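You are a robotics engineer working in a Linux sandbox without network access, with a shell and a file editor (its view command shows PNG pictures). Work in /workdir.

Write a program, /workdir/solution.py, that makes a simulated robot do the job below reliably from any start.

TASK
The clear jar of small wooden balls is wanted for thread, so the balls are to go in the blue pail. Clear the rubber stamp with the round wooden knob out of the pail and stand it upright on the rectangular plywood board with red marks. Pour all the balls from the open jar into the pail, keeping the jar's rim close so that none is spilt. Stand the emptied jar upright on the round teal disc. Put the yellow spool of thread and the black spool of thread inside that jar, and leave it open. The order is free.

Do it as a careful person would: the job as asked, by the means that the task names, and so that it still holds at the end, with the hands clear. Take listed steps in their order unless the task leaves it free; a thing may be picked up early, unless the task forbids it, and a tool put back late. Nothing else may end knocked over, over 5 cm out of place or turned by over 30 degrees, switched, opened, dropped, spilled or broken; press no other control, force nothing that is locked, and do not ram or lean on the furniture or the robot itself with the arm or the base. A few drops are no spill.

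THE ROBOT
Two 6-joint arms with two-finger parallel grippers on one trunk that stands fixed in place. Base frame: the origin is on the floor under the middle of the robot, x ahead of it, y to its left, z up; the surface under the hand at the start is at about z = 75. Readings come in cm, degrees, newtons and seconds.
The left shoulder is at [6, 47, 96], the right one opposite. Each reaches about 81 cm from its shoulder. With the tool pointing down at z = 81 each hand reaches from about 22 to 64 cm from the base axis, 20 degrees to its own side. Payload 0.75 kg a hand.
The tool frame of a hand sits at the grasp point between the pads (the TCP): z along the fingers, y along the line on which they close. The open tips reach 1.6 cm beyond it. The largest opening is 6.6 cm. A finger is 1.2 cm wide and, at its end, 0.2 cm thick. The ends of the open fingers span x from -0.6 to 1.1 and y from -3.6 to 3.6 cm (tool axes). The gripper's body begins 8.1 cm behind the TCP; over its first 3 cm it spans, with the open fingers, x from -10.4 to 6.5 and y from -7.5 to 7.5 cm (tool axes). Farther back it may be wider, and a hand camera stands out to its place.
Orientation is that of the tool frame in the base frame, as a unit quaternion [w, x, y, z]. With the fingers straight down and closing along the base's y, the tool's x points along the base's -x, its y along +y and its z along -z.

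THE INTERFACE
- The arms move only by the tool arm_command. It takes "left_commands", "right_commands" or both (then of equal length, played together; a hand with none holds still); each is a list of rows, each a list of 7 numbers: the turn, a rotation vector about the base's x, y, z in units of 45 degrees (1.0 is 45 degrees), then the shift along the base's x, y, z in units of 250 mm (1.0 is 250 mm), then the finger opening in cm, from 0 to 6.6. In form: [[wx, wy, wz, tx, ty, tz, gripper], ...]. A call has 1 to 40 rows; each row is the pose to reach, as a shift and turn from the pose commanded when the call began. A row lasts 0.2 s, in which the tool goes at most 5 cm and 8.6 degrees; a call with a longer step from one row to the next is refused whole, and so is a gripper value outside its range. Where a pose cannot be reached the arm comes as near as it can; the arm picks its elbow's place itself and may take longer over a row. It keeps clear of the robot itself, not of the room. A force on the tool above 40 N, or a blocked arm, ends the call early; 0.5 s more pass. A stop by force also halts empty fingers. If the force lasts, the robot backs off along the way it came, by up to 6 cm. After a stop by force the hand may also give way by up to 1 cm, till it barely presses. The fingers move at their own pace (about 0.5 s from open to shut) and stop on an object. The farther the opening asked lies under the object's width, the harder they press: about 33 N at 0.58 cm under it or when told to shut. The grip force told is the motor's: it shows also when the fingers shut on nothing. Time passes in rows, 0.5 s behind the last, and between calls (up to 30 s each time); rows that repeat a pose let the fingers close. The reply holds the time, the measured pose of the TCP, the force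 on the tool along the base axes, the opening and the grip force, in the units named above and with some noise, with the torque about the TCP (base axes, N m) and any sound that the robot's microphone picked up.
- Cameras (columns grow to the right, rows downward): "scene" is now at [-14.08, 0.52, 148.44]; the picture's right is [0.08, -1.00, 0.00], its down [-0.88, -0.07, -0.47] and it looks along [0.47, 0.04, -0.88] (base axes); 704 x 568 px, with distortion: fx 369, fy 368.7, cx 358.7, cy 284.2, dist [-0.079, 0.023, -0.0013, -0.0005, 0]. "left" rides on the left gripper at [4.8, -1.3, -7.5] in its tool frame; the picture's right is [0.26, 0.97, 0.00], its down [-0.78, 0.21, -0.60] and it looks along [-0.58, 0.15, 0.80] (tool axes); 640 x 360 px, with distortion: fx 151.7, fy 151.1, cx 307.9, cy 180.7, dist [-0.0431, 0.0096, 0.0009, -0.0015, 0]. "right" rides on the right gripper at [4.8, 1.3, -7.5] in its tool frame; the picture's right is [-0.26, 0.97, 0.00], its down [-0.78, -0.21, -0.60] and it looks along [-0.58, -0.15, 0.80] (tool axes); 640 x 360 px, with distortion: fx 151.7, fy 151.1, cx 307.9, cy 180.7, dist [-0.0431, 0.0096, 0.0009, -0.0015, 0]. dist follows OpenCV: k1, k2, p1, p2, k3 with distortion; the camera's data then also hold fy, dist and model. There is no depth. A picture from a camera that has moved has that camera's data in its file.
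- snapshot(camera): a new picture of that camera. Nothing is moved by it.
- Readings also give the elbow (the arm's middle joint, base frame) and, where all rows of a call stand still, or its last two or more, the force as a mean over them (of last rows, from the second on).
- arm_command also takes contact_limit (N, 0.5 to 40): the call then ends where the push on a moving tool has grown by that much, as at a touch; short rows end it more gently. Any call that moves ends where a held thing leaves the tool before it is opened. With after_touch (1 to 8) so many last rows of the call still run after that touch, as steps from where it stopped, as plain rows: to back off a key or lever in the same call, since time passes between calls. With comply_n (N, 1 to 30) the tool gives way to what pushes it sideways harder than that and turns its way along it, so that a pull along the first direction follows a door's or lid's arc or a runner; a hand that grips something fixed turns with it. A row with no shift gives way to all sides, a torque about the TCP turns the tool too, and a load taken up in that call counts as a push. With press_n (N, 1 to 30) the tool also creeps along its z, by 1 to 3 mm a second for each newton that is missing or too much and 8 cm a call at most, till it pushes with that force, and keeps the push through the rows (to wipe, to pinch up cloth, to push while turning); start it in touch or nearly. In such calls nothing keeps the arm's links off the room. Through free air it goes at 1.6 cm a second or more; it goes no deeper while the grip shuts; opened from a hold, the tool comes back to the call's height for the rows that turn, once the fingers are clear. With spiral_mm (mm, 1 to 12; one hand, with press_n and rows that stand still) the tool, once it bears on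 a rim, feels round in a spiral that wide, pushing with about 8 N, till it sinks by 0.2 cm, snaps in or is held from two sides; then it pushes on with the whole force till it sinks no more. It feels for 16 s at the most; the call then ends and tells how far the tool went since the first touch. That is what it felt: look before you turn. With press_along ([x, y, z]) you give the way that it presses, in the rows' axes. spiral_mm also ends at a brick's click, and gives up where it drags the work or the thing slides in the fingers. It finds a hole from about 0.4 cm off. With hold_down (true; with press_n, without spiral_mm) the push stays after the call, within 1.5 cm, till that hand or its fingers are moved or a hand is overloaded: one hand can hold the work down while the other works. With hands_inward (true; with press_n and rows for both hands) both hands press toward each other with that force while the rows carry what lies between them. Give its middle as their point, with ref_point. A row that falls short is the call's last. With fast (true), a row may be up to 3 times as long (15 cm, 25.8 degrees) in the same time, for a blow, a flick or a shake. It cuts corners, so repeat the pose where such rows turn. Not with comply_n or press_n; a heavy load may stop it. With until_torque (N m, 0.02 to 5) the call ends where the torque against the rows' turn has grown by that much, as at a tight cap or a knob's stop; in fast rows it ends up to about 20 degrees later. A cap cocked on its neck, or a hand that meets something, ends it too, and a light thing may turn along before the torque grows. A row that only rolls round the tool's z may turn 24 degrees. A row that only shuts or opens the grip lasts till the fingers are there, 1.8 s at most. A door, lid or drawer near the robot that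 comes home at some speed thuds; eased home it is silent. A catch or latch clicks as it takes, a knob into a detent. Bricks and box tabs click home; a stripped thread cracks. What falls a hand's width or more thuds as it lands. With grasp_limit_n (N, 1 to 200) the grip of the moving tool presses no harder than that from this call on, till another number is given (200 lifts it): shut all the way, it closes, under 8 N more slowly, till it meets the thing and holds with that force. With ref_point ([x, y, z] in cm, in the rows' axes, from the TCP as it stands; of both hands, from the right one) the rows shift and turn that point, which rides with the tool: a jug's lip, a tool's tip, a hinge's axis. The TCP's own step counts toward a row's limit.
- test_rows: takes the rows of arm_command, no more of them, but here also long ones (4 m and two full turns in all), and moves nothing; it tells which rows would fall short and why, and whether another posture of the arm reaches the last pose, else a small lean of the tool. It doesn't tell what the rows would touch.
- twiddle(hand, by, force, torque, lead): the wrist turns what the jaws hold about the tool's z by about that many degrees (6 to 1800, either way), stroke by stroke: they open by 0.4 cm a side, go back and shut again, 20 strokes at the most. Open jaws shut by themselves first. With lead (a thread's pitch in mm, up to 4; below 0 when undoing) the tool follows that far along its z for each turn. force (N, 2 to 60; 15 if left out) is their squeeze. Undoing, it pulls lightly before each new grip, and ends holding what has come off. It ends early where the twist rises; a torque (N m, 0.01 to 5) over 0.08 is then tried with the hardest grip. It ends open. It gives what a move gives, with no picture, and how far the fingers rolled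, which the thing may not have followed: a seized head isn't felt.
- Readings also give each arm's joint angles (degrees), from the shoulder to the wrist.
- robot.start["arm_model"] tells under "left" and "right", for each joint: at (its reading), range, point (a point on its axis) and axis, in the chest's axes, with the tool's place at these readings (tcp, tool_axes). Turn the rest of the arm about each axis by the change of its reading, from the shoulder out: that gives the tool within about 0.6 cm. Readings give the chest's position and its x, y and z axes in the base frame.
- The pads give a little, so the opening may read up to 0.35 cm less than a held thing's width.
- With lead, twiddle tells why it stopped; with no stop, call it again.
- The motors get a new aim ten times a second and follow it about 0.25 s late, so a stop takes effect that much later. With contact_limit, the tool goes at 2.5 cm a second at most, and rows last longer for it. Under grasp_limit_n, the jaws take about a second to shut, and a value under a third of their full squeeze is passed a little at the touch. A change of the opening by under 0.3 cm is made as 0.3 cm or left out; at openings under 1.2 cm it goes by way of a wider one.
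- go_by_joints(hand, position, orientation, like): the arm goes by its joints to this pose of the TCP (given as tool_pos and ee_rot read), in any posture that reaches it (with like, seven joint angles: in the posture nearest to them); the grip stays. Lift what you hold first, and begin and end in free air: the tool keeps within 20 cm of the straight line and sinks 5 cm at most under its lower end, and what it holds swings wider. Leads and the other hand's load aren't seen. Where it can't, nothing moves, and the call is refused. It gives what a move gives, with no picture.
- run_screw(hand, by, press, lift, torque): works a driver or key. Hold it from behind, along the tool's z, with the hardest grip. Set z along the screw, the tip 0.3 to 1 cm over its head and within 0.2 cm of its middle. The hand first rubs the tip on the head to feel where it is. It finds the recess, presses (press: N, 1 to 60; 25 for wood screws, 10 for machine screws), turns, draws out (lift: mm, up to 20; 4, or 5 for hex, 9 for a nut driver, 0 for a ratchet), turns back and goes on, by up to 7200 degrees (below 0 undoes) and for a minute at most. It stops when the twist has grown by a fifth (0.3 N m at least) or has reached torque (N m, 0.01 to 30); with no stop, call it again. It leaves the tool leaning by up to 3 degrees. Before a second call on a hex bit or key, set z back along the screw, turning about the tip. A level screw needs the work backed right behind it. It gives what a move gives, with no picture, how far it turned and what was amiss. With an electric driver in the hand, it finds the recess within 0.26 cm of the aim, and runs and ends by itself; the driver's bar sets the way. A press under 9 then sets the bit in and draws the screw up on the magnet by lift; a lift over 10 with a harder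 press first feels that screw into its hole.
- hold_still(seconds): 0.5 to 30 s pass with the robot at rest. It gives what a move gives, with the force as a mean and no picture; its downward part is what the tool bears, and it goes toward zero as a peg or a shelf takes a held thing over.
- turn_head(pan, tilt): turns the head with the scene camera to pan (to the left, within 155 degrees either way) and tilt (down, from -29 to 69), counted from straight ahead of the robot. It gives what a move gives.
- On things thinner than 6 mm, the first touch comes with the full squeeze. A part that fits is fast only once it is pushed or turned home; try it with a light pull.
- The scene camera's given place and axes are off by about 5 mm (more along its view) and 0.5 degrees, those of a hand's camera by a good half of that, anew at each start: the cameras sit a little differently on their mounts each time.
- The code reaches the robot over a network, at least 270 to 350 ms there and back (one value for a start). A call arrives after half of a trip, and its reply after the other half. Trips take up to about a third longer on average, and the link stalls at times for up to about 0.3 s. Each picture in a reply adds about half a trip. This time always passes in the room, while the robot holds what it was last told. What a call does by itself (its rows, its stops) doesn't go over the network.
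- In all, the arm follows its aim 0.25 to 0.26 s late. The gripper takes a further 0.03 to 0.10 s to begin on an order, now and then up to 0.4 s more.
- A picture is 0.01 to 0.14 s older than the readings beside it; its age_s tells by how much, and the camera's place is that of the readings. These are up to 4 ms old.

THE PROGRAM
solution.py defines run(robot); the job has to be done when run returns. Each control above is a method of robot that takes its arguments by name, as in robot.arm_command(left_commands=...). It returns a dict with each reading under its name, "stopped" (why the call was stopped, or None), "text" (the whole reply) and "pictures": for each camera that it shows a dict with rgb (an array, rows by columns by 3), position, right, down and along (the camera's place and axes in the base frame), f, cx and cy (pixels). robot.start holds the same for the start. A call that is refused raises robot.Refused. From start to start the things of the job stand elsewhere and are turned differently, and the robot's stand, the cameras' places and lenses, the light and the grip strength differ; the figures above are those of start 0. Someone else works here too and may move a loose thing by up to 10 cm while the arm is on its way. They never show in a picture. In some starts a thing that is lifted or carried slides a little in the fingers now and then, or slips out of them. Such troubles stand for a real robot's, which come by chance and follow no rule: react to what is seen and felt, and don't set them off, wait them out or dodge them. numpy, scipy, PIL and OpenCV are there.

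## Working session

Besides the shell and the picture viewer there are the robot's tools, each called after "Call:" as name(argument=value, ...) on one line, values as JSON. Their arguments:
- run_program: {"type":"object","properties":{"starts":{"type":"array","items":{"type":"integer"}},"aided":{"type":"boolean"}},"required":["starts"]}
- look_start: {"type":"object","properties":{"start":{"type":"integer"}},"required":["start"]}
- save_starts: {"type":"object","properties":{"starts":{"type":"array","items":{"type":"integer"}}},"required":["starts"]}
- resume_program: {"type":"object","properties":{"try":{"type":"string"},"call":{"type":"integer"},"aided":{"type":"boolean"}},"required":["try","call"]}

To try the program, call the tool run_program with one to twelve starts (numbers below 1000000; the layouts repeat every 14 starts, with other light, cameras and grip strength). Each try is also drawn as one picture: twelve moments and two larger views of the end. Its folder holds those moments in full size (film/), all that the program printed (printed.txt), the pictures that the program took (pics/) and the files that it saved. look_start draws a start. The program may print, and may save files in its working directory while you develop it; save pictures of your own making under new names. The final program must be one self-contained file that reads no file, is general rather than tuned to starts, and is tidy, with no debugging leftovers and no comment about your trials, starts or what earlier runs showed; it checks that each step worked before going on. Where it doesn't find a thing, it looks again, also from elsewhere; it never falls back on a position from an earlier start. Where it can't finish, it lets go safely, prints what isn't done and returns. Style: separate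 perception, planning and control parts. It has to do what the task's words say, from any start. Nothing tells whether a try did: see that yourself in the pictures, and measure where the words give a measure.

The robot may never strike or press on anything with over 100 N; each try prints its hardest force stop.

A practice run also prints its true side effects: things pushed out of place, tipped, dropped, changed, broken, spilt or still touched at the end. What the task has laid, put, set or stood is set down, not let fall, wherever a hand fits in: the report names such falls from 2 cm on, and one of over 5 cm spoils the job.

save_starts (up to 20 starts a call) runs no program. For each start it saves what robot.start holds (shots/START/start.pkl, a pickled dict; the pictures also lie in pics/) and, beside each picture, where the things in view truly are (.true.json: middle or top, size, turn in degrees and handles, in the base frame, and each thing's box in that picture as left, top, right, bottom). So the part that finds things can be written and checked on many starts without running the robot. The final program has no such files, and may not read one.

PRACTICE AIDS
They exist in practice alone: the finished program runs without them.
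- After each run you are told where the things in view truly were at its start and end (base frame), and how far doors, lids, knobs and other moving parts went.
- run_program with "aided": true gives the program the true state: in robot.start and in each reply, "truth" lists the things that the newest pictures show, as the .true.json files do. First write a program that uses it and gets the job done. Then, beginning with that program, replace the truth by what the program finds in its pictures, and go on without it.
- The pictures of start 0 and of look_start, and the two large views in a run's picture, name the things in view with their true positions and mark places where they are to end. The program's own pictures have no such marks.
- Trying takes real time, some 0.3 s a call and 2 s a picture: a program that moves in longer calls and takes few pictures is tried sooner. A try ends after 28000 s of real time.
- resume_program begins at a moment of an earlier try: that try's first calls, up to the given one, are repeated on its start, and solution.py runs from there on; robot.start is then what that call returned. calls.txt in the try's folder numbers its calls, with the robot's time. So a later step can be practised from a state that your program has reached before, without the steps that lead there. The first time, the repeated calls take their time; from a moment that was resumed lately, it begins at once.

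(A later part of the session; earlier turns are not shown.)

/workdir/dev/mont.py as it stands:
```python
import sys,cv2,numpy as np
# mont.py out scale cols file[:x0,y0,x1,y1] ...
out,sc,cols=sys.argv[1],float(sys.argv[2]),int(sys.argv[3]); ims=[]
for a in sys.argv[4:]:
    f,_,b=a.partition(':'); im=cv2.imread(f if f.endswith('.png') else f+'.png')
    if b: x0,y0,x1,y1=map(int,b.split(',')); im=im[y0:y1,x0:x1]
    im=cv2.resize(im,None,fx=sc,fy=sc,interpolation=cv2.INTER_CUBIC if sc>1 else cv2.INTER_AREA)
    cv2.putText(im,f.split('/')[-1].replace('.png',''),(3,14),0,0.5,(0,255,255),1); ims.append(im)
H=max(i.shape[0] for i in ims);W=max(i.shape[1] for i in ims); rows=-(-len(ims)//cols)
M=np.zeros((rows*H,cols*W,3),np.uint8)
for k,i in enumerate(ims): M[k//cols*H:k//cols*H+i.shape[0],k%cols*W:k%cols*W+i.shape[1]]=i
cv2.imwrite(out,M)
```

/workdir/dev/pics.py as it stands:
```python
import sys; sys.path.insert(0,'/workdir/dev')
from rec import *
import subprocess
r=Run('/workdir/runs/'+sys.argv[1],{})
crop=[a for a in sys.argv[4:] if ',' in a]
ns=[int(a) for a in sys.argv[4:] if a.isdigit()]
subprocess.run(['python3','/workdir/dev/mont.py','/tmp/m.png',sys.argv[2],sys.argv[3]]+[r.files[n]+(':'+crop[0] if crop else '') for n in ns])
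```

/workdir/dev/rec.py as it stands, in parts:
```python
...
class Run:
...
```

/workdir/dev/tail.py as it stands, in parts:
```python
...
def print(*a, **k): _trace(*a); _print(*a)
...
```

Call:
run_program(starts=[0,3,5,6,7,8])

```text
start 0: the program ran to its end; ended at 111 s after 67 calls; force stops 0; side effects: bead jar tipped; bead jar was dropped, not set down; picture: runs/009_start0/film.png
truly, at the start (base frame, cm): price stamp middle [33.3, 2.9, 79.3], turned 14.0 degrees; plywood offcut middle [38.2, 24.9, 75.3], turned -58.0 degrees; craft ball jar middle [44.6, -37.4, 79.0], turned 88.0 degrees; slop pail middle [33.3, 2.9, 83.5], turned 14.0 degrees; teal wooden round middle [40.1, -15.0, 75.2], turned 83.0 degrees; thread spool middle [29.7, -14.0, 77.1], turned 68.0 degrees; thread spool middle [37.5, -30.6, 77.1], turned -92.0 degrees; craft ball jar lid middle [35.0, -38.0, 75.6], turned -90.0 degrees
truly, at the end (base frame, cm): price stamp middle [37.9, 24.7, 79.5], turned 38.0 degrees; plywood offcut middle [38.2, 24.9, 75.3], turned -58.0 degrees; craft ball jar middle [41.3, -23.9, 77.9], turned -121.0 degrees; slop pail middle [31.8, 4.5, 83.5], turned 13.0 degrees; teal wooden round middle [40.1, -15.0, 75.3], turned 83.0 degrees; thread spool middle [29.0, -12.9, 77.1], turned 32.0 degrees; thread spool middle [37.9, -31.2, 77.1], turned -93.0 degrees; white marker cap middle [53.2, -41.3, 75.8], turned 2.0 degrees; craft ball jar lid middle [35.0, -38.0, 75.6], turned -90.0 degrees; white paint marker middle [53.0, -35.9, 75.7], turned 2.0 degrees; decoupage glue bottle flip lid middle [65.4, -31.0, 84.2], turned to -0.0 degrees (shut 0.0, open 165.0); decoupage glue bottle cap middle [65.5, -31.0, 83.2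], turned -82.0 degrees; brown paint bottle flip lid middle [71.2, -30.1, 90.0], turned to -0.0 degrees (shut 0.0, open 165.0); brown paint bottle cap middle [71.3, -30.1, 88.9], turned -90.0 degrees; sunflower jar sign middle [64.6, -54.0, 75.6], turned -90.0 degrees; decoupage glue bottle middle [65.5, -31.0, 79.3], turned -82.0 degrees
truly, parts that move: battery box lid turns from 0 (shut) to 150 (open) degrees: -0 at the start, -0 to -0 on the way, -0 at the end; fairy light switch slides from 0 (shut) to 6 (open) mm: 0 at the start, 0 to 0 on the way, 0 at the end; decoupage glue bottle flip lid turns from 0 (shut) to 165 (open) degrees: -0 at the start, -0 to -0 on the way, -0 at the end; brown paint bottle flip lid turns from 0 (shut) to 165 (open) degrees: -0 at the start, -0 to -0 on the way, -0 at the end
Setback: the jar slipped out of the fingers.
Setback: there is no room for the hand with the jar.
Setback: there is no room for the hand with the jar.
done: ['balls', 'board', 'stamp']
calls 67 real 230 s cpu 7 s

start 3: the program ran to its end; ended at 206 s after 130 calls; force stops 0; side effects: none; picture: runs/009_start3/film.png
truly, at the start (base frame, cm): price stamp middle [42.0, 2.0, 79.3], turned -90.0 degrees; plywood offcut middle [37.7, 22.4, 75.3], turned 75.0 degrees; craft ball jar middle [46.7, -28.1, 79.0], turned 77.0 degrees; slop pail middle [42.0, 2.0, 83.5], turned -90.0 degrees; teal wooden round middle [46.0, -16.7, 75.2], turned -176.0 degrees; thread spool middle [29.4, -18.0, 77.1], turned 17.0 degrees; thread spool middle [33.5, -32.8, 77.1], turned 171.0 degrees
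truly, at the end (base frame, cm): price stamp middle [37.4, 21.9, 79.5], turned -77.0 degrees; plywood offcut middle [37.7, 22.4, 75.3], turned 75.0 degrees; craft ball jar middle [45.9, -16.6, 79.5], turned 118.0 degrees; slop pail middle [41.9, 2.0, 83.5], turned -90.0 degrees; teal wooden round middle [46.0, -16.7, 75.3], turned -176.0 degrees; thread spool middle [45.8, -16.5, 78.0], turned 3.0 degrees; thread spool middle [45.9, -16.6, 82.3], turned -179.0 degrees; craft ball jar lid middle [40.0, -38.0, 75.6], turned -90.0 degrees
truly, parts that move: battery box lid turns from 0 (shut) to 150 (open) degrees: -0 at the start, -0 to -0 on the way, -0 at the end; fairy light switch slides from 0 (shut) to 6 (open) mm: 0 at the start, 0 to 0 on the way, 0 at the end; decoupage glue bottle flip lid turns from 0 (shut) to 165 (open) degrees: -0 at the start, -0 to -0 on the way, -0 at the end; brown paint bottle flip lid turns from 0 (shut) to 165 (open) degrees: -0 at the start, -0 to -0 on the way, -0 at the end
done: ['balls', 'black', 'board', 'jar', 'stamp', 'yellow']
calls 130 real 428 s cpu 12 s

start 5: the program ran to its end; ended at 229 s after 142 calls; force stops 0; side effects: none; picture: runs/009_start5/film.png
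truly, at the start (base frame, cm): price stamp middle [40.6, 7.9, 79.3], turned 88.0 degrees; plywood offcut middle [46.5, 35.1, 75.3], turned -88.0 degrees; craft ball jar middle [54.6, -21.9, 79.0], turned -44.0 degrees; slop pail middle [40.6, 7.9, 83.5], turned 88.0 degrees; teal wooden round middle [50.9, -10.2, 75.2], turned -27.0 degrees; thread spool middle [39.8, -6.6, 77.1], turned -151.0 degrees; thread spool middle [35.3, -17.9, 77.1], turned 76.0 degrees
truly, at the end (base frame, cm): price stamp middle [46.6, 35.1, 79.5], turned 120.0 degrees; plywood offcut middle [46.6, 35.1, 75.3], turned -88.0 degrees; craft ball jar middle [50.3, -10.2, 79.5], turned -4.0 degrees; slop pail middle [40.5, 8.1, 83.5], turned 88.0 degrees; teal wooden round middle [50.9, -10.2, 75.3], turned -27.0 degrees; thread spool middle [51.2, -10.4, 78.0], turned -147.0 degrees; thread spool middle [50.8, -9.9, 82.3], turned 70.0 degrees
truly, parts that move: battery box lid turns from 0 (shut) to 150 (open) degrees: -0 at the start, -0 to -0 on the way, -0 at the end; decoupage glue bottle flip lid turns from 0 (shut) to 165 (open) degrees: -0 at the start, -0 to -0 on the way, -0 at the end
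Setback: the spool is no longer where it was.
done: ['balls', 'black', 'board', 'jar', 'stamp', 'yellow']
calls 142 real 443 s cpu 15 s

start 6: the program ran to its end; ended at 242 s after 149 calls; force stops 0; side effects: none; picture: runs/009_start6/film.png
truly, at the start (base frame, cm): price stamp middle [36.0, 17.5, 79.3], turned -94.0 degrees; plywood offcut middle [35.7, 35.8, 75.3], turned -174.0 degrees; craft ball jar middle [49.1, -22.6, 79.0], turned -131.0 degrees; slop pail middle [36.0, 17.5, 83.5], turned -94.0 degrees; teal wooden round middle [44.4, -10.2, 75.2], turned -164.0 degrees; thread spool middle [30.4, -10.5, 77.1], turned -176.0 degrees; thread spool middle [38.3, -23.2, 77.1], turned -80.0 degrees
truly, at the end (base frame, cm): price stamp middle [35.4, 35.9, 79.5], turned -79.0 degrees; plywood offcut middle [35.7, 35.8, 75.3], turned -174.0 degrees; craft ball jar middle [43.9, -10.9, 79.5], turned -165.0 degrees; slop pail middle [35.9, 17.6, 83.5], turned -94.0 degrees; teal wooden round middle [44.4, -10.2, 75.3], turned -164.0 degrees; thread spool middle [44.4, -10.5, 78.0], turned 172.0 degrees; thread spool middle [43.0, -10.2, 82.3], turned -123.0 degrees; craft ball jar lid middle [40.0, -33.0, 75.6], turned -90.0 degrees; battery box lid middle [57.3, 50.5, 76.9], turned to -0.0 degrees (shut 0.0, open 150.0)
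truly, parts that move: battery box lid turns from 0 (shut) to 150 (open) degrees: -0 at the start, -0 to -0 on the way, -0 at the end; fairy light switch slides from 0 (shut) to 6 (open) mm: 0 at the start, 0 to 0 on the way, 0 at the end; decoupage glue bottle flip lid turns from 0 (shut) to 165 (open) degrees: -0 at the start, -0 to -0 on the way, -0 at the end; brown paint bottle flip lid turns from 0 (shut) to 165 (open) degrees: -0 at the start, -0 to -0 on the way, -0 at the end
Setback: the spool is no longer where it was.
done: ['balls', 'black', 'board', 'jar', 'stamp', 'yellow']
calls 149 real 462 s cpu 14 s

start 7: the program ran to its end; ended at 214 s after 129 calls; force stops 0; side effects: none; picture: runs/009_start7/film.png
truly, at the start (base frame, cm): price stamp middle [36.5, 12.2, 79.3], turned -106.0 degrees; plywood offcut middle [41.0, 35.1, 75.3], turned 57.0 degrees; craft ball jar middle [50.2, -34.0, 79.0], turned -2.0 degrees; slop pail middle [36.5, 12.2, 83.5], turned -106.0 degrees; teal wooden round middle [40.3, -12.4, 75.2], turned -113.0 degrees; thread spool middle [29.2, -4.3, 77.1], turned -128.0 degrees; thread spool middle [33.7, -23.3, 77.1], turned -141.0 degrees; craft ball jar lid middle [40.0, -33.0, 75.6], turned -90.0 degrees
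truly, at the end (base frame, cm): price stamp middle [41.4, 34.8, 79.5], turned -76.0 degrees; plywood offcut middle [41.0, 35.1, 75.3], turned 57.0 degrees; craft ball jar middle [40.1, -12.4, 79.5], turned 6.0 degrees; slop pail middle [36.4, 12.3, 83.5], turned -106.0 degrees; teal wooden round middle [40.3, -12.4, 75.3], turned -113.0 degrees; thread spool middle [40.2, -12.1, 78.0], turned -94.0 degrees; thread spool middle [40.1, -12.3, 82.3], turned -137.0 degrees; craft ball jar lid middle [40.0, -33.0, 75.6], turned -90.0 degrees
truly, parts that move: battery box lid turns from 0 (shut) to 150 (open) degrees: -0 at the start, -0 to -0 on the way, -0 at the end; decoupage glue bottle flip lid turns from 0 (shut) to 165 (open) degrees: -0 at the start, -0 to -0 on the way, -0 at the end; brown paint bottle flip lid turns from 0 (shut) to 165 (open) degrees: -0 at the start, -0 to -0 on the way, -0 at the end
done: ['balls', 'black', 'board', 'jar', 'stamp', 'yellow']
calls 129 real 422 s cpu 13 s

start 8: the program ran to its end; ended at 59 s after 34 calls; force stops 0; side effects: stamp tipped; picture: runs/009_start8/film.png
truly, at the start (base frame, cm): price stamp middle [42.0, 7.0, 79.3], turned -90.0 degrees; plywood offcut middle [43.9, 35.1, 75.3], turned 100.0 degrees; craft ball jar middle [49.3, -29.3, 79.0], turned 57.0 degrees; slop pail middle [42.0, 7.0, 83.5], turned -90.0 degrees; teal wooden round middle [46.3, -10.5, 75.2], turned 165.0 degrees; thread spool middle [38.6, -24.5, 77.1], turned 2.0 degrees; thread spool middle [37.5, -7.1, 77.1], turned -54.0 degrees; craft ball jar lid middle [40.0, -33.0, 75.6], turned -90.0 degrees
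truly, at the end (base frame, cm): price stamp middle [43.5, 6.6, 77.0], turned -103.0 degrees; plywood offcut middle [43.9, 35.1, 75.3], turned 100.0 degrees; craft ball jar middle [49.3, -29.3, 79.0], turned 57.0 degrees; slop pail middle [42.2, 6.7, 83.5], turned -91.0 degrees; teal wooden round middle [46.3, -10.5, 75.2], turned 165.0 degrees; thread spool middle [38.6, -24.5, 77.1], turned 2.0 degrees; thread spool middle [37.5, -7.1, 77.1], turned -54.0 degrees; black paint marker middle [56.5, -1.4, 75.7], turned 3.0 degrees; wooden bee middle [56.5, 11.5, 75.3], turned 10.0 degrees; gold paint marker middle [58.9, 0.6, 75.7], turned -3.0 degrees; black marker cap middle [56.8, -6.8, 75.8], turned 3.0 degrees; gold marker cap middle [58.6, -4.8, 75.8], turned -3.0 degrees; wooden bee middle [59.0, 16.0, 75.3], turned -140.0 degrees; round paint brush middle [62.1, 12.5, 75.4], turned 1.0 degrees; wooden plaque middle [67.5, 15.0, 75.3], turned -86.0 degrees; blue test paper middle [57.9, -16.3, 75.0], its own corners [[53.6, -10.8, 75.0], [54.0, -21.8, 75.0], [62.2, -21.0, 75.0], [61.8, -11.5, 75.0]], 100% lying open
Setback: the stamp slipped out of the fingers.
Setback: the left hand was stopped (stopped in row 1 (left hand): the held thing left the tool; the commanded pose is now the measured one).
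Setback: the fingers did not take the stamp.
Setback: there is no free way for the hand.
Traceback (most recent call last):
  File "solution.py", line 1399, in run
    _run(_Rec(robot))
    ~~~~^^^^^^^^^^^^^
  File "solution.py", line 1351, in run
    job.look_around()
    ~~~~~~~~~~~~~~~^^
  File "solution.py", line 1058, in look_around
    arm.park(self.things)
    ~~~~~~~~^^^^^^^^^^^^^
  File "solution.py", line 965, in park
    self.travel(self.parking(self.wrist), things)
    ~~~~~~~~~~~^^^^^^^^^^^^^^^^^^^^^^^^^^^^^^^^^^
  File "solution.py", line 956, in travel
    self.move(*plan_route(self, self.wrist, self.outline(), self.pose, goal, things))
               ~~~~~~~~~~^^^^^^^^^^^^^^^^^^^^^^^^^^^^^^^^^^^^^^^^^^^^^^^^^^^^^^^^^^^
  File "solution.py", line 782, in plan_route
    raise Setback("there is no free way for the hand")
<run_path>.Setback: there is no free way for the hand

calls 34 real 95 s cpu 5 s
```

```bash
cd /workdir && cut -c1-230 runs/009_start8/trace.txt | sed -n '5,60p'; echo; cut -c1-230 runs/009_start0/trace.txt | sed -n '/take_jar\/bend/,$p'
```

```text
#4 t11 clear_stamp/take_stamp/travel l 21 rows d[ 12.5  -38.26 -13.64] g6.6 -> [ 42.34   8.68 102.88] F[ 4. -2.  8.] w6.6
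#5 clear_stamp/take_stamp/look snapshot left
   . located [ 4.44 -1.59 -2.37] [ 1.04 -0.43  0.08] matches 32 
   . rim [42.39  6.7  92.81] 0.60380167 [42.74  6.5  75.  ]
   . knob Circle(centre=array([42.62,  6.41, 81.62]), scale=np.float64(0.8469260441232074), support=np.float64(0.9027777777777778)) 0.2462943907827139
   . grip 81 7.105427357601002e-15 [ 0.23 -0.3   0.4 ]
#6 t15 clear_stamp/take_stamp/settle l 7 rows d[ -0.63  -1.96 -10.54] g5.4 -> [41.91  6.97 92.25] F[ 5. -4.  6.] w5.41
#7 clear_stamp/take_stamp/look snapshot left
   . knob Circle(centre=array([42.87,  6.4 , 81.56]), scale=np.float64(0.8398431243687472), support=np.float64(0.6111111111111112)) 0.24623118117451667
#8 t17 clear_stamp/take_stamp/settle l 4 rows d[ 0.01 -0.24 -5.74] g5.4 -> [41.82  6.64 86.46] F[ 4. -4.  6.] w5.41
#9 clear_stamp/take_stamp/look snapshot left
   . knob Circle(centre=array([42.85,  6.53, 81.39]), scale=np.float64(0.9556797205300229), support=np.float64(0.6527777777777778)) 0.3160436600446701
#10 t18 clear_stamp/take_stamp/settle l 2 rows d[-0.03  0.27 -3.16] g5.4 -> [41.71  6.64 83.29] F[ 4. -4.  6.] w5.41
#11 t20 clear_stamp/take_stamp/settle l 1 rows d[ 0.11  0.26 -0.03] g5.4 -> [41.7   6.98 82.75] F[ 5. -7.  4.] w5.41
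#12 t21 clear_stamp/take_stamp/settle l 1 rows d[ 0.12 -0.08  0.51] g5.4 -> [41.62  7.11 82.7 ] F[-7.  7. -2.] w5.41
#13 t22 clear_stamp/take_stamp/settle l 1 rows d[ 0.2  -0.21  0.56] g5.4 -> [41.71  7.02 83.  ] F[-10.  10.  -1.] w5.41
#14 t23 clear_stamp/take_stamp/settle l 1 rows d[ 0.11 -0.12  0.26] g5.4 -> [41.88  6.87 83.1 ] F[ 1. -2. -1.] w5.41
#15 t24 take_stamp/grasp/set_opening l 2 rows d[0. 0. 0.] g0.0 -> [41.92  6.88 83.12] F[ 3. -3. -1.] w2.99
#16 clear_stamp/take_stamp/look snapshot left
#17 t26 clear_stamp/take_stamp/withdraw l 3 rows d[0. 0. 5.] g0.0 -> [41.72  7.12 86.57] F[-2.  2. -9.] w1.72
Setback: the stamp slipped out of the fingers.
#18 t28 attempt/retreat/withdraw l 3 rows d[0. 0. 5.] g0.0 -> [41.71  7.1  86.71] F[-6.  6. -1.] w0.0 stopped in row 1 (left hand): the held thing left the tool; the commanded pose is now the measured one
Setback: the left hand was stopped (stopped in row 1 (left hand): the held thing left the tool; the commanded pose is now the measured one).
#19 t33 look_around/park/travel l 22 rows d[-12.75  40.33  26.01] g0.0 -> [ 29.09  47.22 113.55] F[ -8.  -3. -12.] w0.0
#20 t34 look_around/park/travel l 3 rows d[-0.13  0.21 -0.83] g0.0 -> [ 28.9   47.32 112.81] F[-10.  -2. -12.] w0.0
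#21 clear_stamp/look_around/head_view snapshot scene
   . things {'pail': [42.9, 6.6], 'board': [44.5, 34.9], 'disc': [46.6, -10.9], 'jar': [49.2, -29.6], 'yellow': [38.8, -24.9], 'black': [37.7, -7.4]}
#22 t40 clear_stamp/take_stamp/travel l 16 rows d[ 12.81 -38.13  -9.49] g6.6 -> [ 42.08   9.07 101.42] F[ 17. -18.   5.] w6.6
#23 clear_stamp/take_stamp/look snapshot left
   . located [ 4.65 -2.07 -2.44] [ 1.   -0.41 -0.58] matches 17 
   . rim [42.71  6.77 92.2 ] 0.59967864 [42.94  6.56 75.  ]
   . knob Circle(centre=array([44.78,  7.25, 81.65]), scale=np.float64(0.8592966322724316), support=np.float64(0.7916666666666666)) 0.1304137259721756
   . grip 76 60.0 [2.09 0.47 0.4 ]
#24 t46 clear_stamp/take_stamp/settle l 21 rows d[ 1.79 -1.42 -9.04] g5.4 -> [43.53  8.09 93.82] F[-16.  20.  -4.] w5.41
#25 t47 clear_stamp/take_stamp/settle l 1 rows d[ 0.34 -0.42 -1.5 ] g5.4 -> [43.56  7.61 92.3 ] F[-17.  17.  -4.] w5.41
#26 clear_stamp/take_stamp/look snapshot left
   . knob Circle(centre=array([44.31,  5.57, 81.66]), scale=np.float64(0.7642917933501604), support=np.float64(0.7777777777777778)) 0.11417964249849319
#27 t49 clear_stamp/take_stamp/settle l 4 rows d[-0.19 -1.58 -5.78] g5.4 -> [43.82  5.98 86.96] F[ 4. -5.  7.] w5.41
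#28 t50 clear_stamp/take_stamp/settle l 1 rows d[-0.42  0.01 -0.44] g5.4 -> [43.5   5.94 86.51] F[-0.  2.  4.] w5.41
#29 clear_stamp/take_stamp/look snapshot left
   . knob Circle(centre=array([43.54,  4.88, 81.7 ]), scale=np.float64(0.6692113120463459), support=np.float64(0.6666666666666666)) 0.1271120011806488
#30 t52 clear_stamp/take_stamp/settle l 2 rows d[-0.84 -0.6  -3.16] g5.4 -> [42.67  5.49 83.42] F[ 4. -4.  6.] w5.41
#31 t54 take_stamp/grasp/set_opening l 2 rows d[0. 0. 0.] g0.0 -> [42.56  5.48 83.22] F[-2.  4.  5.] w0.0
#32 t55 take_stamp/grasp/set_opening l 2 rows d[0. 0. 0.] g5.4 -> [42.52  5.48 83.06] F[ 5. -6.  5.] w5.36
Setback: the fingers did not take the stamp.
#33 t57 attempt/retreat/withdraw l 3 rows d[0. 0. 5.] g5.4 -> [42.14  6.   85.48] F[-2.  4. -9.] w5.36
Setback: there is no free way for the hand.
#34 t59 attempt/retreat/withdraw l 3 rows d[0. 0. 5.] g5.4 -> [42.28  5.8  90.54] F[-2.  3. -9.] w5.36
Traceback (most recent call last):
  File "solution.py", line 1399, in run
    _run(_Rec(robot))
    ~~~~^^^^^^^^^^^^^
  File "solution.py", line 1351, in run
    job.look_around()
    ~~~~~~~~~~~~~~~^^
  File "solution.py", line 1058, in look_around

#31 t51 empty_jar/take_jar/bend_wrist r go_by_joints -> [ 44.   -46.97 101.93] F[ 2. -0.  8.] w6.6
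#32 t54 empty_jar/take_jar/travel r 12 rows d[ -6.54   6.79 -14.22] g6.6 -> [ 37.54 -40.32  88.02] F[4. 2. 7.] w6.6
#33 empty_jar/take_jar/look snapshot right
   . located [1.04 0.21 2.65] [0.39 0.76 0.16] matches 27 
   . jar [ 43.8 -37.8  75. ] 0.6897912262545537 [ 44.8 -36.8  75. ] [ 45.62 -36.79  75.  ] 0.037281863 [ 45.22 -36.88  75.  ] 0.16702826
#34 t56 empty_jar/take_jar/settle r 3 rows d[ 1.88  0.52 -4.83] g6.6 -> [ 38.99 -39.95  82.65] F[-8. -2. 10.] w6.6
#35 t57 empty_jar/take_jar/settle r 1 rows d[0.44 0.09 0.4 ] g6.6 -> [ 39.3  -39.79  82.57] F[-8. -4. -2.] w6.6
#36 t58 empty_jar/take_jar/settle r 1 rows d[ 0.13 -0.07  0.48] g6.6 -> [ 39.29 -39.77  82.67] F[ -5.   2. -12.] w6.6
#37 t59 empty_jar/take_jar/settle r 1 rows d[ 0.14 -0.09  0.38] g6.6 -> [ 39.54 -39.78  83.1 ] F[  2.   1. -11.] w6.6
#38 empty_jar/take_jar/look snapshot right
   . jar clear [ 45.46 -37.07  75.  ] 0.17801905
   . jar sides [ 45.65 -36.98  75.  ] 0.035188857
#39 t61 empty_jar/take_jar/settle r 3 rows d[ 3.25  0.95 -1.6 ] g6.6 -> [ 42.89 -38.95  82.37] F[-10.  -2.   6.] w6.6
#40 t62 empty_jar/take_jar/settle r 1 rows d[-0.09  0.07 -0.92] g6.6 -> [ 42.85 -38.96  81.6 ] F[-10.  -2.   7.] w6.6
#41 empty_jar/take_jar/look snapshot right
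   . jar clear [ 45.32 -37.19  75.  ] 0.17074198
   . jar sides [ 45.48 -37.08  75.  ] 0.036923833
#42 t64 empty_jar/take_jar/settle r 1 rows d[ 0.71  0.43 -0.69] g6.6 -> [ 43.45 -38.48  80.71] F[-7. -1. 10.] w6.6
#43 t65 empty_jar/take_jar/settle r 1 rows d[ 0.12 -0.07  0.14] g6.6 -> [ 43.58 -38.39  80.69] F[-8. -1.  8.] w6.6
#44 t66 empty_jar/take_jar/settle r 1 rows d[-0.01 -0.16  0.16] g6.6 -> [ 43.68 -38.57  80.78] F[-1.  2.  3.] w6.6
#45 t67 empty_jar/take_jar/settle r 2 rows d[ 1.93  0.97 -1.23] g6.6 -> [ 45.47 -37.7   79.85] F[-9. -3.  8.] w6.6
#46 t68 empty_jar/take_jar/settle r 1 rows d[ 0.14  0.1  -0.3 ] g6.6 -> [ 45.59 -37.54  79.51] F[-9. -1.  7.] w6.6
#47 t70 take_jar/grasp/set_opening r 2 rows d[0. 0. 0.] g0.0 -> [ 45.66 -37.44  79.49] F[-9. -1.  6.] w5.31
#48 empty_jar/take_jar/look snapshot right
#49 t72 empty_jar/take_jar/withdraw r 3 rows d[0. 0. 5.] g0.0 -> [ 45.82 -37.45  83.47] F[  9.   2. -13.] w5.43
#50 t76 empty_jar/pour/travel r 19 rows d[-11.14  41.38  17.42] g0.0 -> [ 35.09   3.73 101.  ] F[ -4. -16.   2.] w4.41
#51 empty_jar/pour/look snapshot right
#52 t81 attempt/empty_jar/pour r 19 rows d[-4.02  1.28 -2.54] g0.0 -> [30.7   4.95 96.84] F[-2. -2. -7.] w4.41
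#53 empty_jar/pour/look snapshot right
   . rim [32.28  5.39 92.23] 0.5245889 [33.31  3.53 75.  ]
#54 t84 empty_jar/pour/tip_out r 7 rows d[0.49 1.3  0.47] g0.0 -> [31.25  6.2  98.97] F[ -4. -17.   0.] w4.41
#55 pour/tip_out/look snapshot right
   . rim2 [32.21  5.21 92.12] 0.6137953
#56 t90 empty_jar/pour/tip_out r 21 rows d[-2.68 -4.06 -1.29] g0.0 -> [28.93  2.46 98.49] F[2. 4. 6.] w4.41
#57 pour/tip_out/look snapshot right
#58 t92 empty_jar/pour/tip_out r 3 rows d[1.57 1.27 0.99] g0.0 -> [30.03  3.49 96.91] F[ -2.  -1. -10.] w4.41
#59 pour/tip_out/look snapshot right
   . balls 0.0
#60 t94 empty_jar/pour/tip_out r 8 rows d[1.11 2.88 2.45] g0.0 -> [ 31.21   6.36 100.95] F[ -6. -15.  -2.] w4.41
#61 t100 attempt/empty_jar/pour r 22 rows d[ 2.56 -2.03  2.07] g0.0 -> [ 33.9    4.79 102.93] F[ 3. 10.  1.] w4.41
#62 t101 attempt/empty_jar/pour r 3 rows d[ 0.78 -0.86  0.2 ] g0.0 -> [ 34.67   3.98 103.4 ] F[3. 8. 3.] w4.41
#63 t105 empty_jar/stand_jar/travel r 14 rows d[  1.04 -24.62 -16.69] g0.0 -> [ 35.7  -21.03  97.02] F[-1. -1. -4.] w0.0 stopped in row 12 (right hand): the held thing left the tool; the commanded pose is now the measured one hear
Setback: the jar slipped out of the fingers.
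#64 t108 look_around/park/travel r 13 rows d[  7.91 -26.73   5.05] g0.0 -> [ 43.4  -47.65 101.97] F[-11.   0.   4.] w0.0
#65 empty_jar/look_around/head_view snapshot scene
   . things {'pail': [31.8, 5.0], 'board': [37.9, 25.9], 'disc': [40.3, -14.2], 'yellow': [29.1, -12.1], 'black': [38.1, -30.2], 'stamp': [38.0, 26.0], 'jar': [34.4, 24.0]}
Setback: there is no room for the hand with the jar.
#66 empty_jar/look_around/head_view snapshot scene
   . things {'pail': [31.8, 5.0], 'board': [37.9, 25.9], 'disc': [40.3, -14.1], 'yellow': [29.1, -12.1], 'black': [38.1, -30.2], 'stamp': [38.0, 26.0], 'jar': [34.0, 24.8]}
Setback: there is no room for the hand with the jar.
#67 look_around/head_view snapshot scene
   . things {'pail': [31.8, 5.0], 'board': [37.9, 25.9], 'disc': [40.3, -14.2], 'yellow': [29.1, -12.2], 'black': [38.1, -30.2], 'stamp': [38.0, 26.0], 'jar': [34.4, 24.0]}
done: ['balls', 'board', 'stamp']
calls 67 real 230 s cpu 7 s
```

View /workdir/runs/009_start0/film.png

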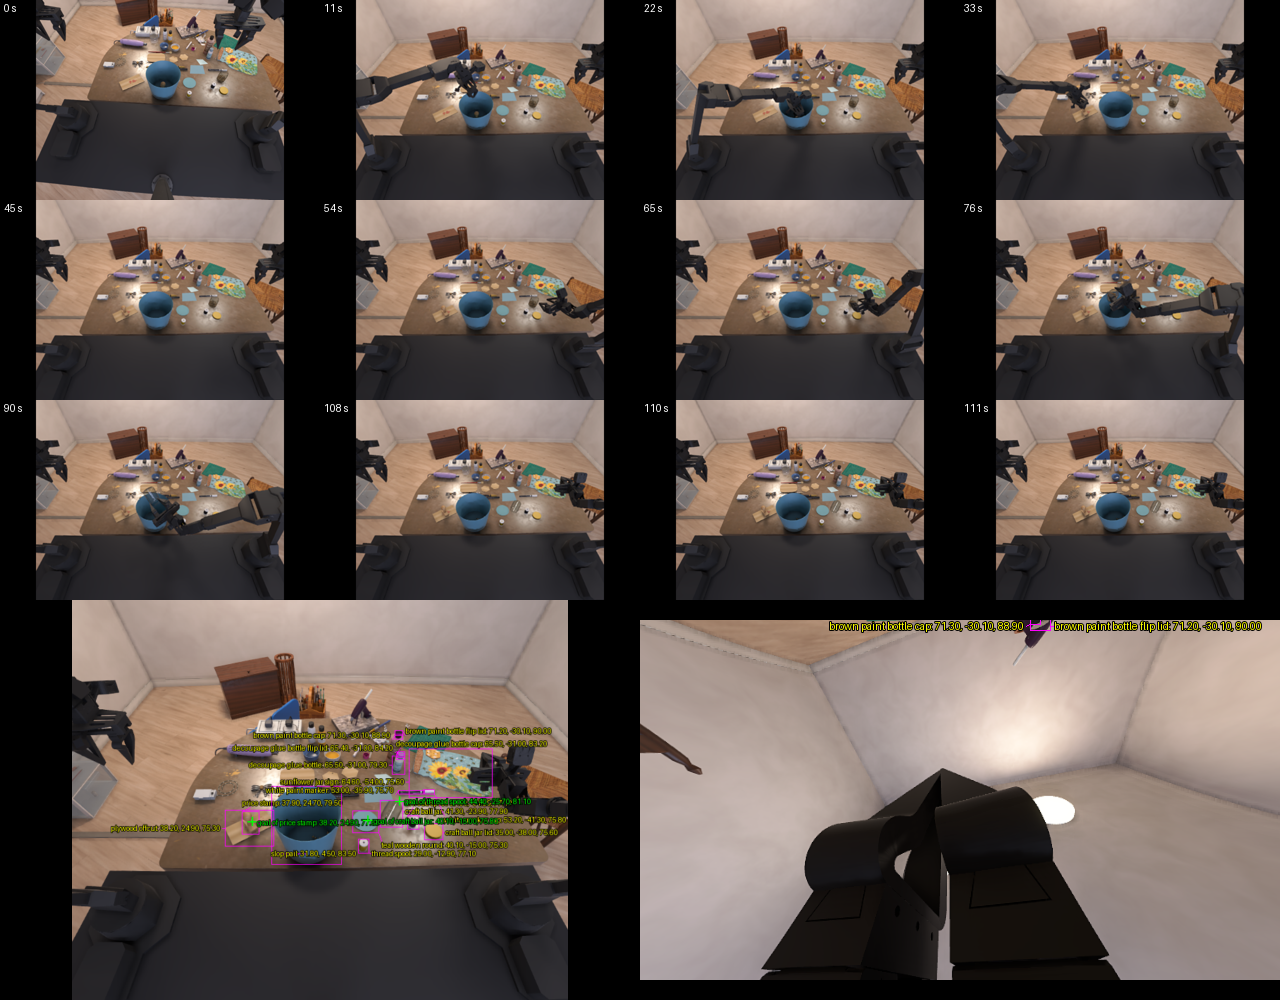

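```bash
cd /workdir && python3 dev/pics.py 009_start0 1.3 3 41 48 51 53 55 59 140,0,500,300 && cp /tmp/m.png /tmp/m2.png && python3 dev/pics.py 009_start8 1.6 3 7 9 16 23 26 29 170,0,450,230; grep -o "hear.*" runs/009_start0/trace.txt; cd dev; python3 - <<'E'
from rec import *
r=Run('/workdir/runs/009_start0',{})
for i in (48,49,62): print(r.d['log'][i][2]['text'][:900]); print()
r=Run('/workdir/runs/009_start8',{})
for i in (14,16,17): print(r.d['log'][i][2]['text'][:600]); print()
E
```

```text
heard=thud
t: 71.7
left_tool_pos: [30.66, 45.51, 113.72]
left_ee_rot: [0.029, 0.009, 0.999, -0.018]
left_force: [3.7, -0.9, 2.6]
left_torque: [0.03, -0.05, 0.03]
left_gripper_width: 6.57
left_gripper_force: 0.1
left_joint angles: [1.9, -21.7, 0.0, 97.0, 2.0, 101.2, 1.2]
left_elbow: [0.49, 47.19, 126.1]
right_tool_pos: [45.82, -37.45, 83.47]
right_ee_rot: [0.484, -0.172, 0.854, 0.089]
right_force: [9.1, 1.8, -13.0]
right_torque: [0.11, -0.29, -0.04]
right_gripper_width: 5.43
right_gripper_force: 0.0
right_joint angles: [7.6, 18.9, 0.0, 144.0, -18.2, -42.4, 5.1]
right_elbow: [21.2, -45.0, 122.51]
right joints allow a turn about the tool's z of: [170.0, -180.0]
chest position: [0.0, 0.01, 96.01]
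chest axes: [[1.0, 0.0, 0.0], [0.0, 1.0, 0.0], [0.0, 0.0, 1.0]]
head pan, tilt: [0.0, 50.1]

t: 76.3
left_tool_pos: [30.64, 45.52, 113.74]
left_ee_rot: [0.03, 0.009, 0.999, -0.018]
left_force: [3.6, -0.5, 1.2]
left_torque: [0.05, -0.04, 0.04]
left_gripper_width: 6.57
left_gripper_force: 0.0
left_joint angles: [1.9, -21.7, 0.0, 97.1, 2.0, 101.2, 1.2]
left_elbow: [0.4, 47.18, 126.09]
right_tool_pos: [35.09, 3.73, 101.0]
right_ee_rot: [0.638, -0.256, 0.695, 0.212]
right_force: [-3.9, -15.6, 2.4]
right_torque: [-0.18, 0.19, 0.33]
right_gripper_width: 4.41
right_gripper_force: 30.5
right_joint angles: [70.5, 22.6, 0.0, 105.5, 49.8, -43.5, -39.0]
right_elbow: [11.7, -30.99, 121.39]
right joints allow a turn about the tool's z of: [210.0, -130.0]
chest position: [0.0, 0.01, 96.01]
chest axes: [[1.0, 0.0, 0.0], [0.0, 1.0, 0.0], [0.0, 0.0, 1.0]]
head pan, tilt: [0.0, 50.1]

t: 104.8
left_tool_pos: [30.59, 45.51, 113.81]
left_ee_rot: [0.032, 0.009, 0.999, -0.018]
left_force: [1.8, -0.8, 3.8]
left_torque: [0.01, 0.36, 0.02]
left_gripper_width: 6.57
left_gripper_force: 0.0
left_joint angles: [1.9, -21.9, 0.0, 97.1, 2.0, 101.1, 1.2]
left_elbow: [0.28, 47.21, 126.1]
right_tool_pos: [35.7, -21.03, 97.02]
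right_ee_rot: [0.502, -0.365, 0.75, 0.228]
right_force: [-1.1, -0.9, -3.5]
right_torque: [0.33, -0.13, 0.1]
right_gripper_width: 0.0
right_gripper_force: 23.1
right_joint angles: [33.3, -9.7, 0.0, 146.1, -36.4, -27.0, 24.9]
right_elbow: [6.68, -46.61, 126.6]
right joints allow a turn about the tool's z of: [150.0, -200.0]
chest position: [0.0, 0.01, 96.01]
chest axes: [[1.0, 0.0, 0.0], [0.0, 1.0, 0.0], [0.0, 0.0, 1.0]]
head pan, tilt: [0.0, 50.1]
heard: thud
stopped in row 12 (right hand): the held thing left the tool; the commanded pose is now the measured one

t: 24.4
left_tool_pos: [41.92, 6.88, 83.12]
left_ee_rot: [0.076, 0.382, 0.918, -0.072]
left_force: [2.7, -2.9, -0.6]
left_mean force: [2.39, -3.43, -0.69]
left_torque: [0.13, 0.22, 0.02]
left_gripper_width: 2.99
left_gripper_force: 28.1
left_joint angles: [46.7, 37.8, 0.0, 78.7, 4.9, 52.3, -1.1]
left_elbow: [21.81, 30.2, 116.1]
right_tool_pos: [30.01, -47.27, 112.05]
right_ee_rot: [0.011, 0.002, 1.0, 0.008]
right_force: [4.9, -0.3, 2.2]
right_mean force: [5.63, 0.09, 1.98]
right_torque: [-0.03, 0.11, 0.02]
right_gripper_width: 6.6
right_gripper_force: 0.2
right_joint angles: [-1.4, -22.2, 0.0,

t: 26.4
left_tool_pos: [41.72, 7.12, 86.57]
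left_ee_rot: [0.066, 0.383, 0.919, -0.067]
left_force: [-1.7, 1.9, -8.8]
left_torque: [-0.33, -0.2, 0.02]
left_gripper_width: 1.72
left_gripper_force: 0.0
left_joint angles: [46.7, 35.1, 0.0, 76.3, 4.6, 58.7, -0.7]
left_elbow: [21.21, 30.91, 117.09]
right_tool_pos: [30.01, -47.27, 112.05]
right_ee_rot: [0.012, 0.002, 1.0, 0.008]
right_force: [5.9, 0.1, 1.2]
right_torque: [-0.04, 0.11, -0.02]
right_gripper_width: 6.6
right_gripper_force: 0.0
right_joint angles: [-1.4, -22.2, 0.0, 100.7, 0.9, 100.2, -1.0]
right_elbow: [0.2, -46.91, 126.0]
left joints a

t: 27.6
left_tool_pos: [41.71, 7.1, 86.71]
left_ee_rot: [0.065, 0.383, 0.919, -0.066]
left_force: [-5.8, 5.9, -0.9]
left_torque: [-0.25, -0.19, 0.05]
left_gripper_width: 0.0
left_gripper_force: 20.5
left_joint angles: [46.7, 35.1, 0.0, 76.0, 4.6, 59.1, -0.6]
left_elbow: [21.21, 30.91, 117.09]
right_tool_pos: [30.0, -47.26, 112.06]
right_ee_rot: [0.012, 0.002, 1.0, 0.007]
right_force: [-2.1, -0.3, -2.3]
right_torque: [-0.01, -0.17, 0.01]
right_gripper_width: 6.6
right_gripper_force: 0.1
right_joint angles: [-1.4, -22.2, 0.0, 100.7, 0.9, 100.2, -1.0]
right_elbow: [0.2, -46.91, 126.0]
left joints
```

View /tmp/m2.png

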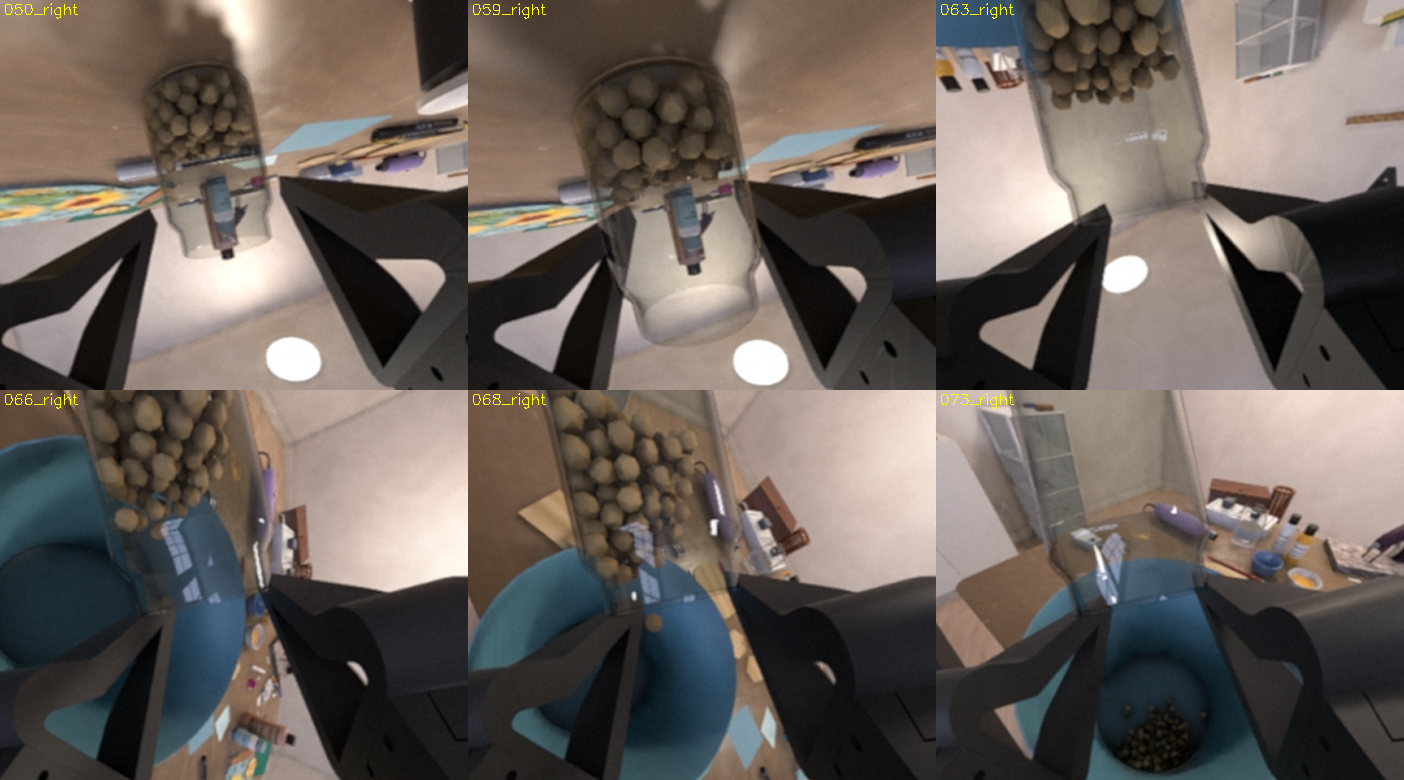

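View /tmp/m.png

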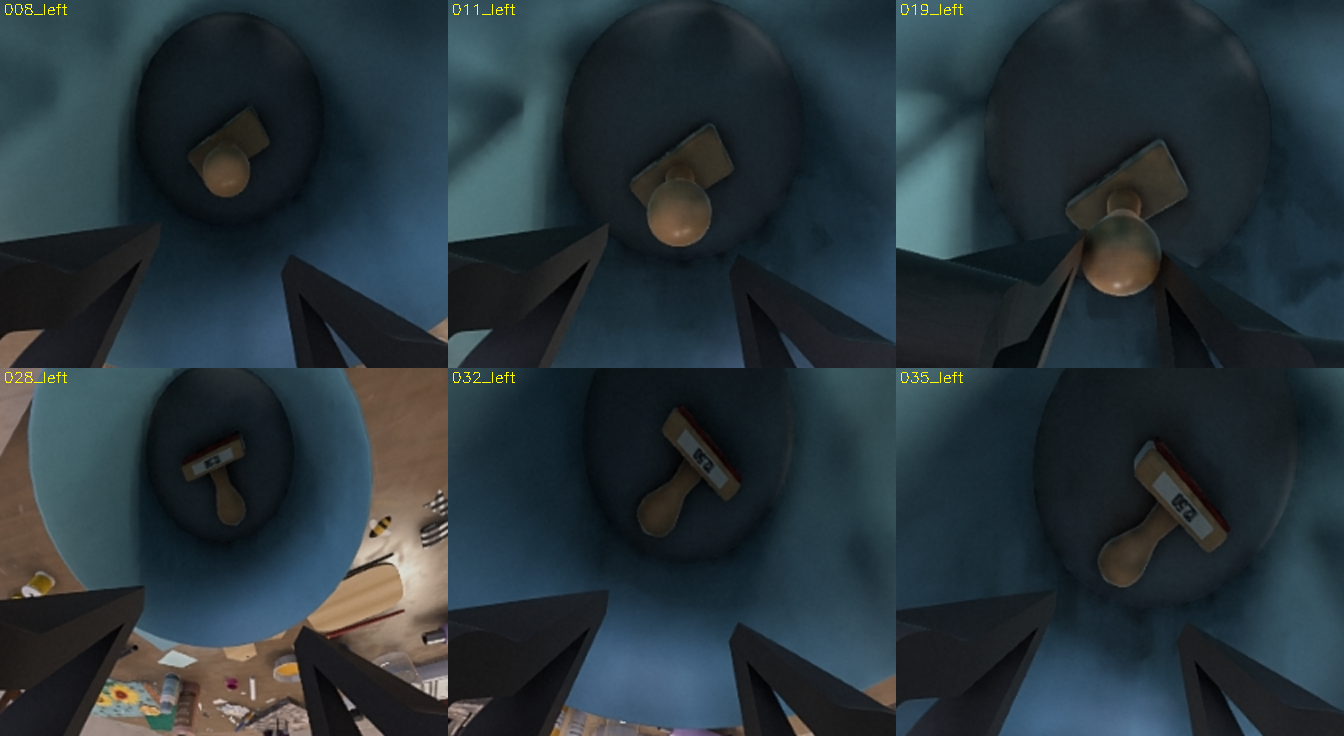

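```bash
cd /workdir && for s in 5 6; do grep -B7 "Setback" runs/009_start$s/trace.txt | cut -c1-210; done; for s in 3 5 6 7; do echo == $s; grep -E "\. (rim|disc|jar at|balls|thread|rests|stamp at|spool grip)" runs/009_start$s/trace.txt | sed 's/np.float64//g; s/Circle(centre=array//; s/\([0-9]\.[0-9][0-9]\)[0-9]*/\1/g' | cut -c1-200; done
```

```text
#80 t135 stow/take_spool/travel r 4 rows d[  0.24  -0.11 -13.83] g4.8 -> [41.02 -7.62 88.33] F[3. 1. 5.] w4.79
#81 stow/take_spool/look snapshot right
   . located [-3.57 -1.09  6.18] [-0.59  0.41 -0.15] matches 7 FAILED
   . flange Circle(centre=array([39.39, -6.25, 79.3 ]), scale=np.float64(1.0691639487236522), support=np.float64(0.9305555555555556)) 0.8980461391232286
#82 t138 stow/take_spool/settle r 3 rows d[-0.94  0.26 -4.78] g4.8 -> [40.16 -7.49 83.47] F[3. 1. 5.] w4.79
#83 stow/take_spool/look snapshot right
   . flange None 0.0040778851447006055
Setback: the spool is no longer where it was.
#115 t188 stow/take_spool/travel r 17 rows d[  5.88  24.66 -25.64] g4.8 -> [ 37.4  -22.28  88.71] F[3. 1. 6.] w4.76
#116 stow/take_spool/look snapshot right
   . located [-0.99  2.32 -1.28] [-1.35 -0.15 -0.1 ] matches 45 
   . flange Circle(centre=array([ 36.64, -23.  ,  79.3 ]), scale=np.float64(1.007298831762949), support=np.float64(1.0)) 0.9114554561674595
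#117 t191 stow/take_spool/settle r 4 rows d[ 0.82 -0.43 -5.97] g4.8 -> [ 38.12 -22.48  82.68] F[2. 4. 6.] w4.76
#118 stow/take_spool/look snapshot right
   . flange None 0.006228014826774597
Setback: the spool is no longer where it was.
== 3
   . rim [42.47  2.03 92.28] 0.59 [42.79  1.69 75.  ]
   . stamp at [38.17 22.25 75.65] 0.41
   . rim [42.62  2.3  92.9 ] 0.50 [42.77  1.71 75.  ]
   . rim2 [42.58  2.1  92.02] 0.49
   . balls 0.0
   . disc [ 46.42 -17.11  75.5 ] 0.80 ([ 46.42, -17.11,  75.5 ]), scale=(0.98), support=(0.77)) [ 46.64 -16.98  75.33] [ 46.49 -17.01  75.5 ]
   . disc [ 45.64 -17.55  75.5 ] 0.89 ([ 45.6 , -17.58,  75.5 ]), scale=(0.93), support=(0.62)) [ 46.39 -17.11  75.15] [ 46.49 -17.01  75.5 ]
   . jar at [ 46.68 -16.77  75.5 ] [ 46.34 -16.98  75.5 ] 0.13
   . spool grip 90 0.0
   . rests False [-0.03  0.03  0.1 ]
   . thread {'yellow': (0.71), 'black': (0.0)}
   . spool grip 90 0.0
   . rests True [ 0.04 -0.01  0.2 ]
   . thread {'yellow': (1.07), 'black': (3.03)}
== 5
   . rim [41.36  7.94 92.28] 0.54 [41.53  7.54 75.  ]
   . stamp at [47.57 35.21 75.62] 0.59
   . rim [40.81  8.42 91.86] 0.49 [41.48  7.74 75.  ]
   . rim2 [40.57  8.14 92.31] 0.60
   . balls 0.0
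   . disc [ 51.83 -10.96  75.5 ] 0.92 ([ 51.83, -10.96,  75.5 ]), scale=(0.99), support=(0.97)) [ 51.85 -10.92  75.47] [ 51.71 -10.49  75.5 ]
   . disc [ 52.02 -10.88  75.5 ] 0.89 ([ 52.03, -10.85,  75.5 ]), scale=(1.00), support=(0.65)) [ 51.99 -10.92  75.53] [ 51.71 -10.49  75.5 ]
   . jar at [ 51.8  -10.51  75.5 ] [ 51.47 -10.53  75.5 ] 0.15
   . spool grip 58 50.00
   . spool grip 82 -10.0
   . rests False [ 0.04 -0.15 -0.06]
   . thread {'yellow': (1.03), 'black': (0.0)}
   . spool grip 82 0.0
   . rests True [0.21 0.12 0.25]
   . thread {'yellow': (1.33), 'black': (3.03)}
== 6
   . rim [34.66 17.76 92.53] 0.74 [34.62 17.75 75.  ]
   . stamp at [35.16 36.02 75.66] 0.45
   . rim [34.91 16.73 91.9 ] 0.48 [34.45 17.93 75.  ]
   . rim2 [35.11 16.78 91.88] 0.44
   . balls 0.0
   . disc [42.72 -9.95 75.5 ] 0.96 ([42.72, -9.95, 75.5 ]), scale=(1.00), support=(0.65)) [42.71 -9.95 75.5 ] [ 42.73 -10.06  75.5 ]
   . disc [43.2  -9.59 75.5 ] 0.84 ([43.23, -9.57, 75.5 ]), scale=(1.03), support=(0.61)) [42.84 -9.8  75.67] [ 42.73 -10.06  75.5 ]
   . jar at [42.9  -9.96 75.5 ] [43.26 -9.79 75.5 ] 0.16
   . spool grip 90 0.0
   . rests False [ 0.01 -0.11  0.05]
   . thread {'yellow': (1.11), 'black': (0.0)}
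   . spool grip 90 0.0
   . spool grip 90 0.0
   . rests False [0.14 0.22 0.09]
   . thread {'yellow': (0.55), 'black': (0.72)}
== 7
   . rim [36.61 11.84 92.32] 0.63 [36.74 11.65 75.  ]
   . stamp at [41.46 34.8  75.71] 0.42
   . rim [35.46 11.66 91.82] 0.49 [36.65 11.78 75.  ]
   . rim2 [35.72 11.87 92.24] 0.37
   . balls 0.0
   . disc [ 40.2  -12.96  75.5 ] 0.76 ([ 40.19, -12.96,  75.5 ]), scale=(0.99), support=(0.65)) [ 40.3  -12.92  75.42] [ 40.17 -12.95  75.5 ]
   . disc [ 40.36 -12.86  75.5 ] 0.85 ([ 40.36, -12.85,  75.5 ]), scale=(1.00), support=(0.69)) [ 40.35 -12.86  75.5 ] [ 40.17 -12.95  75.5 ]
   . jar at [ 40.33 -12.72  75.5 ] [ 40.44 -12.8   75.5 ] 0.16
   . spool grip 82 -50.0
   . rests False [0.01 0.03 0.07]
   . thread {'yellow': (0.87), 'black': (0.0)}
   . spool grip 90 0.0
   . rests True [0.17 0.05 0.32]
   . thread {'yellow': (0.87), 'black': (3.21)}
```

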